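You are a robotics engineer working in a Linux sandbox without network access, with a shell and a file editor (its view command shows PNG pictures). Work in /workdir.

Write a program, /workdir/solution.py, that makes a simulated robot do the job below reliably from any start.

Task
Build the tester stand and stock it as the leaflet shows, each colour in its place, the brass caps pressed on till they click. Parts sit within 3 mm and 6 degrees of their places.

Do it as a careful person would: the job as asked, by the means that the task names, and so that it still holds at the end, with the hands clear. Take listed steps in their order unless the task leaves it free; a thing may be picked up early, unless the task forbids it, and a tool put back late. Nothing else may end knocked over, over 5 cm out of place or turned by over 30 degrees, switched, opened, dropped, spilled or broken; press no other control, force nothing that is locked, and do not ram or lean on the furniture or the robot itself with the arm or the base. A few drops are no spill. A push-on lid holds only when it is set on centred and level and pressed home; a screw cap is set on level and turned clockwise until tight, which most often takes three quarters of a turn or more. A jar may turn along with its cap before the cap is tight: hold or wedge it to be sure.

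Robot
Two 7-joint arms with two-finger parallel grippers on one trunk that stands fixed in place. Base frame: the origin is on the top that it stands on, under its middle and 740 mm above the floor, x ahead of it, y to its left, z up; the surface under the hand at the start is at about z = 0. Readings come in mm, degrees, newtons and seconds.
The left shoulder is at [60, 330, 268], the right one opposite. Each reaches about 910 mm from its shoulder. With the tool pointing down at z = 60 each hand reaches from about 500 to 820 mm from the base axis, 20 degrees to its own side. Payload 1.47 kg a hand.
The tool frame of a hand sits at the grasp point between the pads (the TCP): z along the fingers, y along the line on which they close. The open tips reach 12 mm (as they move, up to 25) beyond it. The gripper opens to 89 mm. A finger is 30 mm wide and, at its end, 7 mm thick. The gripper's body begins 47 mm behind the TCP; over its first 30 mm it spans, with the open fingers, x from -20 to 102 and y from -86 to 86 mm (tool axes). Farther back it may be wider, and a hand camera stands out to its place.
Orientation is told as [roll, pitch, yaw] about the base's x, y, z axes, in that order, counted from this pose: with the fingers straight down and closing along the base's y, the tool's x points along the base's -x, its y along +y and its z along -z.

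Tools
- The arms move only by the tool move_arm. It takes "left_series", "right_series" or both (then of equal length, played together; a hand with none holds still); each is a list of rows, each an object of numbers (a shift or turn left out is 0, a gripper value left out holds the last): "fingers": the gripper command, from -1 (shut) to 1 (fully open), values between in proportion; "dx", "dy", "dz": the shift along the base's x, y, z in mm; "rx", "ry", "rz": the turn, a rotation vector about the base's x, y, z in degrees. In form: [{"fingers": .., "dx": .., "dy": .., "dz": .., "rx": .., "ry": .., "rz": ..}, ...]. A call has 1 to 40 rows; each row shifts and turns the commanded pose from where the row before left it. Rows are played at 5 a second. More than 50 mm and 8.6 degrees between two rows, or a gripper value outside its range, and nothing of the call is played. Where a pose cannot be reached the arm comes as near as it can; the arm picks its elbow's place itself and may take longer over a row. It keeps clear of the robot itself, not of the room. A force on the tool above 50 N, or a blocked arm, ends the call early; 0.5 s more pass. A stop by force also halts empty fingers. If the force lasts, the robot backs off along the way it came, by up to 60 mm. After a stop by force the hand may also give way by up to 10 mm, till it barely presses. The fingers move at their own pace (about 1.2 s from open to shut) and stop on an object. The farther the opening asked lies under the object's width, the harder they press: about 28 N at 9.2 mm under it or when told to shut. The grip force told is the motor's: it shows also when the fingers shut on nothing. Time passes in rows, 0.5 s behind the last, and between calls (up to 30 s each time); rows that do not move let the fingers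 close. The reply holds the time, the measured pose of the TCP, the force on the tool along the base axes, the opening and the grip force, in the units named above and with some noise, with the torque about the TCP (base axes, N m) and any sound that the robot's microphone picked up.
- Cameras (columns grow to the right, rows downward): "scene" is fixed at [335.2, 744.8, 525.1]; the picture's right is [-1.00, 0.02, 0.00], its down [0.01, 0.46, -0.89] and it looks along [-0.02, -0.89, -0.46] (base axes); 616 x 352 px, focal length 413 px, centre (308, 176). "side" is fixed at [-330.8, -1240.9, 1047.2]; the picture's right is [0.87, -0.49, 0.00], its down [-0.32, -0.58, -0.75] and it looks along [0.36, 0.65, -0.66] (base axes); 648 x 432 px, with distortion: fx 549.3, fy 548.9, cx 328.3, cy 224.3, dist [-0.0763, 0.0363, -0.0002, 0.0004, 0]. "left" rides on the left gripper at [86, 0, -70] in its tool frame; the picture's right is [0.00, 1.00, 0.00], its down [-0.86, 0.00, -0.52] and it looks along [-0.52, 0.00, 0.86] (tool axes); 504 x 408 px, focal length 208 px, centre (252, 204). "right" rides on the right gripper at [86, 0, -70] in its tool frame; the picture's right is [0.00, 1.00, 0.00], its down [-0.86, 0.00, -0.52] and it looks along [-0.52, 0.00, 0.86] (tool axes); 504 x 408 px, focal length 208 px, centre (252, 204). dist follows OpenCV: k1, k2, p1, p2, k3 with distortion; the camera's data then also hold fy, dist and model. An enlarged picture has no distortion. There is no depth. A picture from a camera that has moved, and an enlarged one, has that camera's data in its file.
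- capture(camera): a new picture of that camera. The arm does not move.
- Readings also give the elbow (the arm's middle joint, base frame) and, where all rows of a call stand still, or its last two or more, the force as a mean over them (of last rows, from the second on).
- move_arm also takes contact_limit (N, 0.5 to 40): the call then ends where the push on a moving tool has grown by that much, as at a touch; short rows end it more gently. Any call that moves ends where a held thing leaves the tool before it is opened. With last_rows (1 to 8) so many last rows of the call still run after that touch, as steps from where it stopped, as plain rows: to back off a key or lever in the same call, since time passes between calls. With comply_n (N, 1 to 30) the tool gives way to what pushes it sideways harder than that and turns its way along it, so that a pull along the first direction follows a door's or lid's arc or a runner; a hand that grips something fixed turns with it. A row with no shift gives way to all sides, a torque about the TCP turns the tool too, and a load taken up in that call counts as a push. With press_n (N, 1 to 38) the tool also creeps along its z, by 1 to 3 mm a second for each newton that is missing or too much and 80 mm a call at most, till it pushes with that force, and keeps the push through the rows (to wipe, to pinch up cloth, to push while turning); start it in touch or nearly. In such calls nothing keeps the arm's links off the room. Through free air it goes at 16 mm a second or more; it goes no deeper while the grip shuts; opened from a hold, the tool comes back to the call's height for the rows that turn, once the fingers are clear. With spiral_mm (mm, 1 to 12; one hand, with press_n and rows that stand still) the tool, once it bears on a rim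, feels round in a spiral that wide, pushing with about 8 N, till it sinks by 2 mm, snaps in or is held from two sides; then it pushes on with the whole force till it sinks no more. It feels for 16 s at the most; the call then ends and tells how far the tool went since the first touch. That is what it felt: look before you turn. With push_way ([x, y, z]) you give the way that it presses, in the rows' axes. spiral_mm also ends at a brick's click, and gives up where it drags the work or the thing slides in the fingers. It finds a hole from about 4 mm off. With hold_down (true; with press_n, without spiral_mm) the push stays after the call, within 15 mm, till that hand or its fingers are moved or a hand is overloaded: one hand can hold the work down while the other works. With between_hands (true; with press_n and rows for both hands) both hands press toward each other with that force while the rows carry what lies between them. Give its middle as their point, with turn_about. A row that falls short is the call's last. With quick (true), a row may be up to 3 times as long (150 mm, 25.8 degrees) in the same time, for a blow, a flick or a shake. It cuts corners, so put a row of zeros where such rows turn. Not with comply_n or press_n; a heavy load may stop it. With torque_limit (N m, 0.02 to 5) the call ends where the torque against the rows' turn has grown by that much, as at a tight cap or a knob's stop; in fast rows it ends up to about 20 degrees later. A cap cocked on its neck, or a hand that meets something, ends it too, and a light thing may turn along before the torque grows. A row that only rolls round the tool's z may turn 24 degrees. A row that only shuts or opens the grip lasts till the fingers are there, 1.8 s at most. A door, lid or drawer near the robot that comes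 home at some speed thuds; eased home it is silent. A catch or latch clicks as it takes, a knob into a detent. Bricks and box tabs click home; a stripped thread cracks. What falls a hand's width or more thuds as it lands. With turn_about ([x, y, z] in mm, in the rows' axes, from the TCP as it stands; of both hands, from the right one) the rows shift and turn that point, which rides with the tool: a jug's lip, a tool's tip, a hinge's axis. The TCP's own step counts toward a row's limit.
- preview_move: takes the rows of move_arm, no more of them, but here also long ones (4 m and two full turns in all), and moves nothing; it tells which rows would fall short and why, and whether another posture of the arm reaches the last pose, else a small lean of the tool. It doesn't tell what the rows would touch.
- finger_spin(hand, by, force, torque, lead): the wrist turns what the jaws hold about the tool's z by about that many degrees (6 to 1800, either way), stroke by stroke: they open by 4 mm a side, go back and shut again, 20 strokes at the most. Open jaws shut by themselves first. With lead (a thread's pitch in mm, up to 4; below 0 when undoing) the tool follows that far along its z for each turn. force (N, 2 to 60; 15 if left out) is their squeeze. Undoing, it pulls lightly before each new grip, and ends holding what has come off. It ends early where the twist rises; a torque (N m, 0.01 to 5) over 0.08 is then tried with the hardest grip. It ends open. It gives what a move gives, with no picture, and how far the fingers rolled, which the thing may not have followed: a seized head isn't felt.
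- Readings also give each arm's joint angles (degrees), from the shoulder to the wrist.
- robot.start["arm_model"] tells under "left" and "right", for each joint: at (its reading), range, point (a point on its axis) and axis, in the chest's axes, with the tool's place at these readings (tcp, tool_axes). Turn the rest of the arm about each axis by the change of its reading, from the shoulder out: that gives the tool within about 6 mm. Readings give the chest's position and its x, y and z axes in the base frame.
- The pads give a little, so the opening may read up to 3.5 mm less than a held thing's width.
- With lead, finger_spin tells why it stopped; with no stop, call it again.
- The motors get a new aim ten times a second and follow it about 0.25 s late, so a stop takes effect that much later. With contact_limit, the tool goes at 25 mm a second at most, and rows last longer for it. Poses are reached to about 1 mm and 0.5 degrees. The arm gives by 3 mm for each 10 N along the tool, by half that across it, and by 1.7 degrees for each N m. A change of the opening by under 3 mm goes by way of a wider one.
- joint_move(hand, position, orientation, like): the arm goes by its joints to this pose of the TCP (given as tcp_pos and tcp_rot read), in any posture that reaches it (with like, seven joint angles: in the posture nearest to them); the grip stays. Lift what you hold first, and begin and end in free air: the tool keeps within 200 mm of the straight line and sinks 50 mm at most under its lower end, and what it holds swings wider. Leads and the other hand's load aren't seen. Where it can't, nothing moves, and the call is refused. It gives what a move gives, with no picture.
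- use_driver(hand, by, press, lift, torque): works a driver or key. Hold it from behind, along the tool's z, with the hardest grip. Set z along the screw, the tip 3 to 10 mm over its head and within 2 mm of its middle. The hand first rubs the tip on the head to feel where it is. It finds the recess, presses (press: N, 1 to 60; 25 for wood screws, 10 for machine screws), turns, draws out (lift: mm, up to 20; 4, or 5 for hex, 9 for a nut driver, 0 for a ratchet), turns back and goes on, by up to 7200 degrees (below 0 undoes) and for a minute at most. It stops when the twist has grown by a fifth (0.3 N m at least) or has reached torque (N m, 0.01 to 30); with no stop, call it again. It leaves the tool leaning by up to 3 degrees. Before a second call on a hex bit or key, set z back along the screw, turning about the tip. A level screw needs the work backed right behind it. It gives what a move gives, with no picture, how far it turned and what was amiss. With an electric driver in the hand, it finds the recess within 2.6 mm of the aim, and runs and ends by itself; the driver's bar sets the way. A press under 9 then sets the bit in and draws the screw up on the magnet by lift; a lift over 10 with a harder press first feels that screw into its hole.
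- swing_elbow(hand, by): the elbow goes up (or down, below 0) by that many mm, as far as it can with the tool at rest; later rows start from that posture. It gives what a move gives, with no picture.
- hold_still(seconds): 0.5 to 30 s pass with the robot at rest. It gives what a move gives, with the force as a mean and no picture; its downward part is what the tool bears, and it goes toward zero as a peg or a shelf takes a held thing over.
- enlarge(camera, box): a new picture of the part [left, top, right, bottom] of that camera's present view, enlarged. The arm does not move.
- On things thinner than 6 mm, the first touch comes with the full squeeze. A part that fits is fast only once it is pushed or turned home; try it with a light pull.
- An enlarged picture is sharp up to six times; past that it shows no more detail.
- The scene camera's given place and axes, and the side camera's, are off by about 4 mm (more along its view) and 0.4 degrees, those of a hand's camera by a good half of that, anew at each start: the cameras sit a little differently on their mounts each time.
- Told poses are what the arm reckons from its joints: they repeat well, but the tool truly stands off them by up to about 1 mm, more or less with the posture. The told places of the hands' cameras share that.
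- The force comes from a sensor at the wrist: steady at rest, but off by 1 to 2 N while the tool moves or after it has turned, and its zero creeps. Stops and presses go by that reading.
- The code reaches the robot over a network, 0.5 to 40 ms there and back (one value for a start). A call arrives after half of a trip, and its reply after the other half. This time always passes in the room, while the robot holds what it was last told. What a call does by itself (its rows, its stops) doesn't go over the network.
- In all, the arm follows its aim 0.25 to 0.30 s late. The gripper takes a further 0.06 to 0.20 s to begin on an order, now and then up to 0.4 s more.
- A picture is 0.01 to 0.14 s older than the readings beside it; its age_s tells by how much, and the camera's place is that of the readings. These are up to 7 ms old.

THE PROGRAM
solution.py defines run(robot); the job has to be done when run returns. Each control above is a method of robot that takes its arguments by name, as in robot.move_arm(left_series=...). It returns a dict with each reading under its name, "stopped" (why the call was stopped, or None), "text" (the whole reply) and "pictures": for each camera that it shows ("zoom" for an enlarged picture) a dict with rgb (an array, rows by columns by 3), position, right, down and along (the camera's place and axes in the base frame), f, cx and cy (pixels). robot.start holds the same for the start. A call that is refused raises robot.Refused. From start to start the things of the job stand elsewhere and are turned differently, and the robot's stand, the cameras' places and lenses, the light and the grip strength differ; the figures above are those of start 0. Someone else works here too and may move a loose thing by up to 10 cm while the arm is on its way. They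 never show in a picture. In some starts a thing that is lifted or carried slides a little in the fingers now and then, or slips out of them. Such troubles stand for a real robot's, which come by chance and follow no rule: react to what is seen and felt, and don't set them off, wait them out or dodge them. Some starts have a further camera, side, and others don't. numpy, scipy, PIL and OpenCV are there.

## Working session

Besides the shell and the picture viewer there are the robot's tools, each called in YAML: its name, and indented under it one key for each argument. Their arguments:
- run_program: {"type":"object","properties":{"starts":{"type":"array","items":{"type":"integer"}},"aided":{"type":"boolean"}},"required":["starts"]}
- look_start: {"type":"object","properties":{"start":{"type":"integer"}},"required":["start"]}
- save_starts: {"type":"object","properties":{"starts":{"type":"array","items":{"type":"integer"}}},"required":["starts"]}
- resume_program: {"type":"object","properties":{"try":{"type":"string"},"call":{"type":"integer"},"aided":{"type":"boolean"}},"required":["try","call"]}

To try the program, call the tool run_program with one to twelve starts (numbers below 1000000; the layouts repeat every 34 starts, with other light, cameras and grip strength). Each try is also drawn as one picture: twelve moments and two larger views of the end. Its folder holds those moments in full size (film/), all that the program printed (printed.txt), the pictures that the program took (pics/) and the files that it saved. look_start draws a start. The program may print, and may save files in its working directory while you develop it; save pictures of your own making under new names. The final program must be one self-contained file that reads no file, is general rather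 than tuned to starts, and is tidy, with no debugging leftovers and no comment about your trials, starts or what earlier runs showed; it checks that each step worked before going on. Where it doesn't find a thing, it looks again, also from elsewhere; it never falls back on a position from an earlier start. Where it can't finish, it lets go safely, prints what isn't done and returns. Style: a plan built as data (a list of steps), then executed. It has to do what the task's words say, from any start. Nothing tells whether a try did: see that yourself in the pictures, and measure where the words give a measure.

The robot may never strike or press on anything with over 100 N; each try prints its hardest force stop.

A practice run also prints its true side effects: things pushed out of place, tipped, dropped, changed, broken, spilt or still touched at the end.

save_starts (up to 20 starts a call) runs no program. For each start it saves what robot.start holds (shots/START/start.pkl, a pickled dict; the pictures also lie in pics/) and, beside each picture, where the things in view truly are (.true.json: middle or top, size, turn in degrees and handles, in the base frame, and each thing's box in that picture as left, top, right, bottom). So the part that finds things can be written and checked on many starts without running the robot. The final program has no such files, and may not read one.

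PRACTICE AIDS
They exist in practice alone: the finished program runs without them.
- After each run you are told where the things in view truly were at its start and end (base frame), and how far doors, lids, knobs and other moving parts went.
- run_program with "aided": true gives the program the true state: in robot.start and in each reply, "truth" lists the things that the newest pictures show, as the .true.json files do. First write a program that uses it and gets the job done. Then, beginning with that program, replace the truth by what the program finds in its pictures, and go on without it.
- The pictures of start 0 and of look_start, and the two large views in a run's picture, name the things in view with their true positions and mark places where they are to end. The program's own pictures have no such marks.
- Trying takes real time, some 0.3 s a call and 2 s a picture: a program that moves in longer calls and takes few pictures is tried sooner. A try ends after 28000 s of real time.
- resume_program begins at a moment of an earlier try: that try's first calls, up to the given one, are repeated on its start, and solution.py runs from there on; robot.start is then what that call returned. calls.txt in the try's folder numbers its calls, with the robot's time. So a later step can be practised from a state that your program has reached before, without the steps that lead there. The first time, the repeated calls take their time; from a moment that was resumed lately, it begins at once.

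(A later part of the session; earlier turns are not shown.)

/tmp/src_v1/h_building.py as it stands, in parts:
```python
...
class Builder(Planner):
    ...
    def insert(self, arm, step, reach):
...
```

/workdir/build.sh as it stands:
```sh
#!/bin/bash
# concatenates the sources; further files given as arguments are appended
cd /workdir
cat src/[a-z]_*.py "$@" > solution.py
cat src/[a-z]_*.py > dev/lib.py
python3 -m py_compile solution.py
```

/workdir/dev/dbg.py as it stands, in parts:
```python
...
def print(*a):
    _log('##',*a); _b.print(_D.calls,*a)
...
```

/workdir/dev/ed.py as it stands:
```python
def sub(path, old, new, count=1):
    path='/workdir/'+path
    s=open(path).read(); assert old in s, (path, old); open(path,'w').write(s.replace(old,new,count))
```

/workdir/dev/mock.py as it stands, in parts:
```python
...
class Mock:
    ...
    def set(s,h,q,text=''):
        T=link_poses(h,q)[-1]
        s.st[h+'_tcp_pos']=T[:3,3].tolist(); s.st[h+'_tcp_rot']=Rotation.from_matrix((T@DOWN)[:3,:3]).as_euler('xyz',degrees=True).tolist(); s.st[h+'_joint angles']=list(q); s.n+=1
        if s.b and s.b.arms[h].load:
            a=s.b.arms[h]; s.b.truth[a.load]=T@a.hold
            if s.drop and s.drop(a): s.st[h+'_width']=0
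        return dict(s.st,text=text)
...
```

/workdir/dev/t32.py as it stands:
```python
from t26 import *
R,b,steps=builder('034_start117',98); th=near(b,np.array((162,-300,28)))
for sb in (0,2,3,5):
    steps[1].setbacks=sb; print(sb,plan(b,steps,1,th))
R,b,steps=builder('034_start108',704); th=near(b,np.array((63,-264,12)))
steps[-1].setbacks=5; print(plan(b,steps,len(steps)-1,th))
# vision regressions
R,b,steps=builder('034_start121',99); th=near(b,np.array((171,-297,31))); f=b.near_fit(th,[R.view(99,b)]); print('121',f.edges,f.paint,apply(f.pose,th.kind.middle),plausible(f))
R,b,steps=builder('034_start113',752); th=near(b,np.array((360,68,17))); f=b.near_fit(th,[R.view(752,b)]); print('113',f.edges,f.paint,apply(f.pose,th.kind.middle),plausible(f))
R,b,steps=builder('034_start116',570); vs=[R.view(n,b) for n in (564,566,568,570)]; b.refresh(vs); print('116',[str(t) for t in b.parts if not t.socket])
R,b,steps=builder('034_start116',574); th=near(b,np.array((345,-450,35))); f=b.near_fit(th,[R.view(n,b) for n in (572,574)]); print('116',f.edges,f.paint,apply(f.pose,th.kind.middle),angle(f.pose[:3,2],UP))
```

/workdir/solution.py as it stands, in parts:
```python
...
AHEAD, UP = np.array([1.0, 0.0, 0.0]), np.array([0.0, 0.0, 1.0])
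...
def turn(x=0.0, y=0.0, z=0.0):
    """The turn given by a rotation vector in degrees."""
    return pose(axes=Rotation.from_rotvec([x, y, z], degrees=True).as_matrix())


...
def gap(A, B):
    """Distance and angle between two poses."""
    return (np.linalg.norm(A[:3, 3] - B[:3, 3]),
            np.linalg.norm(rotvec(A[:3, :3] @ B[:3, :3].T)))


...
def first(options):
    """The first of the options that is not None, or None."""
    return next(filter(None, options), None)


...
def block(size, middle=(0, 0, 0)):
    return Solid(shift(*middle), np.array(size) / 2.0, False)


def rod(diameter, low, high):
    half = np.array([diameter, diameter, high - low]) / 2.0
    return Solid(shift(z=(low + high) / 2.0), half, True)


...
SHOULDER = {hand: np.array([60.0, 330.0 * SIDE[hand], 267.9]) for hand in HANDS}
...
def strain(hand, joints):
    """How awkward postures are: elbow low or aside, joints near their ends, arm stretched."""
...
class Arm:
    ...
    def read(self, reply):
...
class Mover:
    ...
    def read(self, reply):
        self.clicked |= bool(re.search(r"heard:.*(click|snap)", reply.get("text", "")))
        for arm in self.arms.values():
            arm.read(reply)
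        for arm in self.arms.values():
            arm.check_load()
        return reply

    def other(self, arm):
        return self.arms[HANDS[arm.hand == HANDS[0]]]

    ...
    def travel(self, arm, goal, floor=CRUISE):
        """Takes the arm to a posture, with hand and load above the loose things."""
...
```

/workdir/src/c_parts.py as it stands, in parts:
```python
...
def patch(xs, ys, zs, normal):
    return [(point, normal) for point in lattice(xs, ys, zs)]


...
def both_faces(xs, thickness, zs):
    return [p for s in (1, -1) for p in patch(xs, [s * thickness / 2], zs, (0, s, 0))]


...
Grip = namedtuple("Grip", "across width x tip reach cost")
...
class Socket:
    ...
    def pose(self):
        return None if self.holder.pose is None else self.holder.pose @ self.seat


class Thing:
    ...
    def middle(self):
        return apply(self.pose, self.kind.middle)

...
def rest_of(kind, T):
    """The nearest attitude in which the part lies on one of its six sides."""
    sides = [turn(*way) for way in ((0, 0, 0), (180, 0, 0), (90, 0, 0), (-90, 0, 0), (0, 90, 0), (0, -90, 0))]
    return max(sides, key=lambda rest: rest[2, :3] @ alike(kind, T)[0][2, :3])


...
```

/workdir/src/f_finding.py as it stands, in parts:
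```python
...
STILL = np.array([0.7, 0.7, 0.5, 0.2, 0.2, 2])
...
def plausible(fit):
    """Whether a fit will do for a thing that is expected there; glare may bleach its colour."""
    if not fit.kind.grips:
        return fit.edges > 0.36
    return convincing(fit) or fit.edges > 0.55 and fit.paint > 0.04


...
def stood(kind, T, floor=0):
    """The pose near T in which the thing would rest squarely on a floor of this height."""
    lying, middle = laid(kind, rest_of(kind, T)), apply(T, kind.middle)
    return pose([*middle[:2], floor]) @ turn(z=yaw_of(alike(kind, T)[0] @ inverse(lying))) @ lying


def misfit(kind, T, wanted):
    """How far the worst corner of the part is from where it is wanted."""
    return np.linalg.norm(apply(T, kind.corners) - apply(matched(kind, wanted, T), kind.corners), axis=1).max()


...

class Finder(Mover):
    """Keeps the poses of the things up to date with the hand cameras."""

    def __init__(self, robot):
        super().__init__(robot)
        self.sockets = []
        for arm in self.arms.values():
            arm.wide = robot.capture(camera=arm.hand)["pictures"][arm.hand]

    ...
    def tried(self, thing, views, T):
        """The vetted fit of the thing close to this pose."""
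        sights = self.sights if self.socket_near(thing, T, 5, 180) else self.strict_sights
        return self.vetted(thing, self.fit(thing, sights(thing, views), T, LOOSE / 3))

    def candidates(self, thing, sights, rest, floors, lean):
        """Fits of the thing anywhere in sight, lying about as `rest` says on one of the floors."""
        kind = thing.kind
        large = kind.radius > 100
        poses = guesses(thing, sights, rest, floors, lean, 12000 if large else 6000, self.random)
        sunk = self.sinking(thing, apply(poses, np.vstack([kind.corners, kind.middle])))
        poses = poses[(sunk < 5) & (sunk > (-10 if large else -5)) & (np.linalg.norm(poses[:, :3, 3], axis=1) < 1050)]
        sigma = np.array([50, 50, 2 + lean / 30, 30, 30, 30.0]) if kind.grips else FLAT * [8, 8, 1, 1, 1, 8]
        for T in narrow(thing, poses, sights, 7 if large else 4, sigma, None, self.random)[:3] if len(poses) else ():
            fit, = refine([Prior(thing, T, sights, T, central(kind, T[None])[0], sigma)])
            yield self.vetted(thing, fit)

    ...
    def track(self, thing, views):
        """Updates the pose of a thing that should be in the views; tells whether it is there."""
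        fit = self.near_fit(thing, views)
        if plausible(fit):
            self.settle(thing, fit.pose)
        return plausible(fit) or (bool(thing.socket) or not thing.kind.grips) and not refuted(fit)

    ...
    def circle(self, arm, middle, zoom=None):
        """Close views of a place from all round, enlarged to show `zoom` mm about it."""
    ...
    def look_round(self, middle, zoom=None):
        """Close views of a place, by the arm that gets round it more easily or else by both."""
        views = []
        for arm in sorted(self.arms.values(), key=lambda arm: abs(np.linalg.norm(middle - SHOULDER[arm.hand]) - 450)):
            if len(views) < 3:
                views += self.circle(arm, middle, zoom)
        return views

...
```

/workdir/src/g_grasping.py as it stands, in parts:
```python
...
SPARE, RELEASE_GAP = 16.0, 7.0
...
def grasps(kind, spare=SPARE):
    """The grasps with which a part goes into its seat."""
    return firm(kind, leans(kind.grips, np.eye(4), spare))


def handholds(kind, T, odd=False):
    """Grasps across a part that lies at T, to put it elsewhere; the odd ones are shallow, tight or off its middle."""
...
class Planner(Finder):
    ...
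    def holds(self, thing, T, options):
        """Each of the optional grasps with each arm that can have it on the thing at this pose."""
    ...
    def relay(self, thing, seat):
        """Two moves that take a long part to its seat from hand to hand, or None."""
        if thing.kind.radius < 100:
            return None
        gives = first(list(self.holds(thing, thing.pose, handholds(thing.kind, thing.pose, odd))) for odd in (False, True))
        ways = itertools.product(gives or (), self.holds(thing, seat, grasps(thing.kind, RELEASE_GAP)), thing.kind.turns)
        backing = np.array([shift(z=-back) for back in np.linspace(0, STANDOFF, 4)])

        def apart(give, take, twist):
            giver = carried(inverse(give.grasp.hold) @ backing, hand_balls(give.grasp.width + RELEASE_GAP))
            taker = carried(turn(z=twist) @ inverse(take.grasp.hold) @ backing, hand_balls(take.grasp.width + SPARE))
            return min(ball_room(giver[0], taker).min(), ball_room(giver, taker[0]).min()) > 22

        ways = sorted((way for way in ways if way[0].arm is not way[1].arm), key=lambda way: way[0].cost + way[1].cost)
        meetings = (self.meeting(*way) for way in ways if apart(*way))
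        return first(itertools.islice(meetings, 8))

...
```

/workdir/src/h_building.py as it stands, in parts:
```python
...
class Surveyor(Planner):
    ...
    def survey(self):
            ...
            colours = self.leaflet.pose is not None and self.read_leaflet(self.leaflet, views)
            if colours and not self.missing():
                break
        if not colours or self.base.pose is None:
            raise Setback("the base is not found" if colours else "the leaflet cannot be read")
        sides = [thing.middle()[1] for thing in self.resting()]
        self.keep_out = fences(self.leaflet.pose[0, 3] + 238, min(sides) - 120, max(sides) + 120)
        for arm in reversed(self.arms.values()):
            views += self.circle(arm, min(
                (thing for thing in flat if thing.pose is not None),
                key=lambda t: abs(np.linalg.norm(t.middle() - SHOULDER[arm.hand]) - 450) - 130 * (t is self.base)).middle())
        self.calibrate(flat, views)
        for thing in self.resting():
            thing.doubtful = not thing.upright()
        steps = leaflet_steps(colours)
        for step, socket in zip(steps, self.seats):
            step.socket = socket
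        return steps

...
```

```bash
cd /workdir && (cd dev; timeout 280 python3 mock.py 0:1 12:2 2>&1 | tail -4); python3 - <<'E'
import ast,re
s=open('/workdir/solution.py').read(); t=ast.parse(s)
names=set()
for n in ast.walk(t):
    if isinstance(n,(ast.FunctionDef,ast.ClassDef)): names.add(n.name)
    if isinstance(n,ast.Name) and isinstance(n.ctx,ast.Store): names.add(n.id)
    if isinstance(n,ast.Attribute) and isinstance(n.ctx,ast.Store): names.add(n.attr)
    if isinstance(n,ast.arg): names.add(n.arg)
print('once:',[n for n in names if len(re.findall(r'\b'+n+r'\b',s))<2])
for f in ast.walk(t):
    if isinstance(f,ast.FunctionDef):
        st={n.id for n in ast.walk(f) if isinstance(n,ast.Name) and isinstance(n.ctx,ast.Store)}|{a.arg for a in f.args.args}
        ld={n.id for n in ast.walk(f) if isinstance(n,ast.Name) and isinstance(n.ctx,ast.Load)}
        u=st-ld-{'_','self'}
        if u: print(f.name,u)
L=s.split('\n'); print(len(L),'lines; >120:',[(i+1,len(l)) for i,l in enumerate(L) if len(l)>120])
E
```

```text
0:1 574 calls 22s 23 moves ['pink cream jar at -31 mm: the pink cream jar slipped out of the fingers', 'yellow cream jar at +93 mm: the yellow cream jar slipped out of the fingers', 'The stand is built and stocked.']
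12:2 641 calls 15s 26 moves ['green name plate at +31 mm: the green name plate slipped out of the fingers', 'green name plate at +31 mm: the green name plate slipped out of the fingers', 'header sign at +0 mm: the header sign slipped out of the fingers', 'The stand is built and stocked.']
once: ['run']
2402 lines; >120: [(504, 121), (507, 132), (516, 121), (1446, 125), (1510, 122), (1515, 125), (1545, 123), (1588, 127), (1654, 121), (1782, 123), (1783, 121), (1858, 125), (1969, 124), (1998, 124), (2244, 126)]
```

```bash
cd /workdir && grep -nE '#|"""' src/d_vision.py | cut -c1-150; head -8 src/c_parts.py
```

```text
1:# ---------------------------------------------------------------- seeing
3:# For each tint: its hue, how far that may be off, and the saturation from which it counts.
11:    """The colour that grey things have in these pictures."""
18:    """A picture from an arm's camera, with the parts of the robot that are in its way."""
32:        """Where points given in the camera's frame appear."""
44:        """For each pixel, the doubled direction of the edges near it; near 1 long on a clear edge."""
56:        """How well each pixel matches a tint, from 0 to 1."""
72:        """How far the camera sees in each cell of its picture before one of the solids."""
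87:    """A view of one thing among the solids that may hide it."""
96:        """Leaves out what other things account for: where these solids are, and these edges."""
110:        """The size of a pixel at this pose."""
114:        """The pixels of points in the camera's frame, and which of them are in plain view."""
123:        """For each pose, the summed likeness of its outline to the picture, and the count."""
144:        """For each visible edge sample: its place, the way across it, and the nearest edges."""
185:    """How well the colours at each pose are those of the thing."""
194:    """How much the pictures look as if the thing had each of the poses, to within `coarse` mm."""
203:    """Each pose moved by a twist along the axes of its frame."""
208:    """Frames at the middle of the part, with the given axes or those of the table."""
215:    """The best poses, leaving out those that nearly repeat a better one."""
231:    """Anneals a cloud of poses toward those that look most like the thing."""
246:    """How far each matched sample moves across its edge with each twist of the frame."""
259:# A thing's pose starts at `pose` and is held near `expected` by `sigma`, along the axes of `frame`.
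264:    """Pulls the outlines of things onto the edges seen; also solves for these arms' camera mounts."""
299:    """Poses that lay a level edge of the thing on an edge that is seen beside its colour.
302:    """
# ---------------------------------------------------------------- the parts
# A part's frame has z up from the middle of its foot and x along its length. An edge sample
# is a point, a direction and the normals of the two faces that meet there; a paint sample
# is a point and a normal, filed under a tint ("own" stands for the colour of the thing).


def segment(a, b, one_face, other_face, step):
    a, b = np.array(a, float), np.array(b, float)
```

```bash
cd /workdir && awk 'length>120 {print FILENAME":"FNR": "$0}' src/*.py
```

```text
src/c_parts.py:152:     {"wood": [p for z, normal in ((20, UP), (0, -UP)) for p in patch((-118, -62, 0, 62, 118), (-18, 0, 18), [z], normal)]
src/c_parts.py:155:     holes=[s for x in COLUMNS for s in placed(shift(x), [rod(31, 5, 20)])] + [block((13, 23, 20), (x, 0, 10)) for x in (-132, 132)])
src/c_parts.py:164:     grips=[Grip(0, 30, 0, 32, 12, 0), Grip(0, 30, 0, 20, 12, 0.3), Grip(0, 30, 0, 30, 5, 1), Grip(0, 20.5, 0, 62, 6, 2)])
src/f_finding.py:169:                    or fit.edges > 0.52 and merit(fit) > 0.8 and gap(fit.pose, stood(kind, fit.pose))[1] < 8 for fit in fits):
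src/f_finding.py:233:         """Whether the views show that a thing has left its place. Seen from afar, a seated part may seem a little off."""
src/f_finding.py:238:         if fit and plausible(fit) and misfit(thing.kind, fit.pose, thing.pose) < 9 and fit.pose[2, 3] < thing.pose[2, 3] + 3:
src/f_finding.py:268:             self.travel(arm, joints[np.argmin(strain(arm.hand, joints) + np.abs(joints - arm.joints).max(1) / 200)], floor)
src/f_finding.py:311:             priors = [Prior(t, T, self.sights(t, views), T, T, FLAT * [1, 1, 0.3, 0.3, 0.3, 1]) for t, T in zip(things, level)]
src/g_grasping.py:49:     grips = [Grip(across, size[1 - k], x, tip, min(size[k] / 2 - 1.5, 14), 1 + size[1 - k] / 80 + abs(x) / 60 + tip / 30)
src/g_grasping.py:177:         gives = first(list(self.holds(thing, thing.pose, handholds(thing.kind, thing.pose, odd))) for odd in (False, True))
src/g_grasping.py:178:         ways = itertools.product(gives or (), self.holds(thing, seat, grasps(thing.kind, RELEASE_GAP)), thing.kind.turns)
src/g_grasping.py:253:                     goals = [T for rest in (np.eye(4), rest_of(other.kind, known)) for T in self.poses_at(other, spot, rest)]
src/h_building.py:86:             fit = max((self.tried(thing, views, T @ way) for T in poses for way in (np.eye(4), thing.kind.flip)), key=merit)
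src/h_building.py:115:                 key=lambda t: abs(np.linalg.norm(t.middle() - SHOULDER[arm.hand]) - 450) - 130 * (t is self.base)).middle())
src/h_building.py:361:         turned = max((self.fit(thing, sights, fit.pose @ way, STILL) for way in (thing.kind.flip, turn(z=90))), key=sharpness)
```

```bash
cd /workdir && python3 - <<'E'
import sys; sys.path.insert(0,'dev')
from ed import sub
F,G,H,C='src/f_finding.py','src/g_grasping.py','src/h_building.py','src/c_parts.py'
sub(C,'''for z, normal in ((20, UP), (0, -UP)) for p in patch((-118, -62, 0, 62, 118), (-18, 0, 18), [z], normal)]
     + both_faces''','''for z, normal in ((20, UP), (0, -UP))
              for p in patch((-118, -62, 0, 62, 118), (-18, 0, 18), [z], normal)] + both_faces''')
sub(C,'''[rod(31, 5, 20)])] + [block(''','''[rod(31, 5, 20)])]
    + [block(''')
sub(C,'''Grip(0, 30, 0, 20, 12, 0.3), Grip(0, 30, 0, 30, 5, 1)''','''Grip(0, 30, 0, 20, 12, 0.3),
           Grip(0, 30, 0, 30, 5, 1)''')
sub(F,'''gap(fit.pose, stood(kind, fit.pose))[1] < 8 for fit in fits):''','''gap(fit.pose, stood(kind, fit.pose))[1] < 8
                   for fit in fits):''')
sub(F,'''"""Whether the views show that a thing has left its place. Seen from afar, a seated part may seem a little off."""''',
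'''"""Whether a thing has left its place; from afar, a seated part may seem a little aside."""''')
sub(F,'''        if fit and plausible(fit) and misfit(thing.kind, fit.pose, thing.pose) < 9 and fit.pose[2, 3] < thing.pose[2, 3] + 3:
            return False
        return not self.track(thing, views)''','''        seated = (fit and plausible(fit) and misfit(thing.kind, fit.pose, thing.pose) < 9
                  and fit.pose[2, 3] < thing.pose[2, 3] + 3)
        return not seated and not self.track(thing, views)''')
sub(F,'''        try:
            self.travel(arm, joints[np.argmin(strain(arm.hand, joints) + np.abs(joints - arm.joints).max(1) / 200)], floor)''',
'''        cost = strain(arm.hand, joints) + np.abs(joints - arm.joints).max(1) / 200
        try:
            self.travel(arm, joints[np.argmin(cost)], floor)''')
sub(F,'''FLAT * [1, 1, 0.3, 0.3, 0.3, 1]) for t, T in zip(things, level)]''','''FLAT * [1, 1, 0.3, 0.3, 0.3, 1])
                      for t, T in zip(things, level)]''')
sub(G,'''min(size[k] / 2 - 1.5, 14), 1 + size''','''min(size[k] / 2 - 1.5, 14),
                  1 + size''')
sub(G,'''        if thing.kind.radius < 100:
            return None
        gives = first(list(self.holds(thing, thing.pose, handholds(thing.kind, thing.pose, odd))) for odd in (False, True))
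        ways = itertools.product(gives or (), self.holds(thing, seat, grasps(thing.kind, RELEASE_GAP)), thing.kind.turns)
''','''        kind = thing.kind
        if kind.radius < 100:
            return None
        gives = first(list(self.holds(thing, thing.pose, handholds(kind, thing.pose, odd))) for odd in (False, True))
        ways = itertools.product(gives or (), self.holds(thing, seat, grasps(kind, RELEASE_GAP)), kind.turns)
''')
sub(G,'''rest_of(other.kind, known)) for T in self.poses_at''','''rest_of(other.kind, known))
                             for T in self.poses_at''')
sub(H,'''            fit = max((self.tried(thing, views, T @ way) for T in poses for way in (np.eye(4), thing.kind.flip)), key=merit)
''','''            fits = [self.tried(thing, views, T @ way) for T in poses for way in (np.eye(4), thing.kind.flip)]
            fit = max(fits, key=merit)
''')
sub(H,'''            views += self.circle(arm, min(
                (thing for thing in flat if thing.pose is not None),
                key=lambda t: abs(np.linalg.norm(t.middle() - SHOULDER[arm.hand]) - 450) - 130 * (t is self.base)).middle())
''','''            handiest = min((thing for thing in flat if thing.pose is not None),
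                           key=lambda thing: remoteness(arm, thing.middle()) - 130 * (thing is self.base))
            views += self.circle(arm, handiest.middle())
''')
sub(F,'key=lambda arm: abs(np.linalg.norm(middle - SHOULDER[arm.hand]) - 450)):','key=lambda arm: remoteness(arm, middle)):')
sub(F,'''class Finder(Mover):''','''def remoteness(arm, place):
    """How far a place is from the distance at which the arm gets round it most easily."""
    return abs(np.linalg.norm(place - SHOULDER[arm.hand]) - 450)


class Finder(Mover):''')
sub(H,'''        turned = max((self.fit(thing, sights, fit.pose @ way, STILL) for way in (thing.kind.flip, turn(z=90))), key=sharpness)
''','''        turned = max((self.fit(thing, sights, fit.pose @ way, STILL) for way in (thing.kind.flip, turn(z=90))),
                     key=sharpness)
''')
E
./build.sh && awk 'length>120' solution.py | wc -l && (cd dev; timeout 280 python3 mock.py 7:3 2>&1 | tail -2; python3 t32.py | tail -4) && tail -15 solution.py && md5sum solution.py && cp solution.py cand_1725.py
```

```text
1
7:3 529 calls 12s 21 moves ['purple serum bottle at -93 mm: the purple serum bottle slipped out of the fingers', 'The stand is built and stocked.']
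121 0.6319968399109855 0.7009006130600269 [ 171.3 -297.3   30.9] True
113 0.4974582322247264 0.8039999999999999 [359.   68.8  17.3] True
116 ['brass cap', 'brass cap']
116 0.6153710067933431 0.8407451171875 [ 345.5 -451.3   35.2] 0.023988624093441664
                    action(arm)


def run(robot):
    builder = Builder(robot)
    try:
        steps = builder.survey()
    except Setback as trouble:
        builder.withdraw()
        print("Nothing is done:", trouble)
        return
    builder.build(steps)
    builder.withdraw()
    undone = builder.undone(steps)
    print("Not done: " + "; ".join(map(str, undone)) if undone else "The stand is built and stocked.")
a8a34d58af643b7e05bd2d2a448e8bd2  solution.py
```

```bash
cd /workdir && awk 'length>120 {print FILENAME":"FNR": "$0}' src/*.py
```

```text
src/c_parts.py:153:               for p in patch((-118, -62, 0, 62, 118), (-18, 0, 18), [z], normal)] + both_faces((-100, 0, 100), 50, [10])},
```

```bash
cd /workdir && python3 - <<'E'
import sys; sys.path.insert(0,'dev')
from ed import sub
sub('src/c_parts.py','[z], normal)] + both_faces((-100','[z], normal)]\n     + both_faces((-100')
E
./build.sh && awk 'length>120' solution.py | wc -l && python3 -c "import solution" && md5sum solution.py && cp solution.py cand_1725.py
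```

```text
0
81a6ef85c03d419a48a6018a8ac0d20a  solution.py
```

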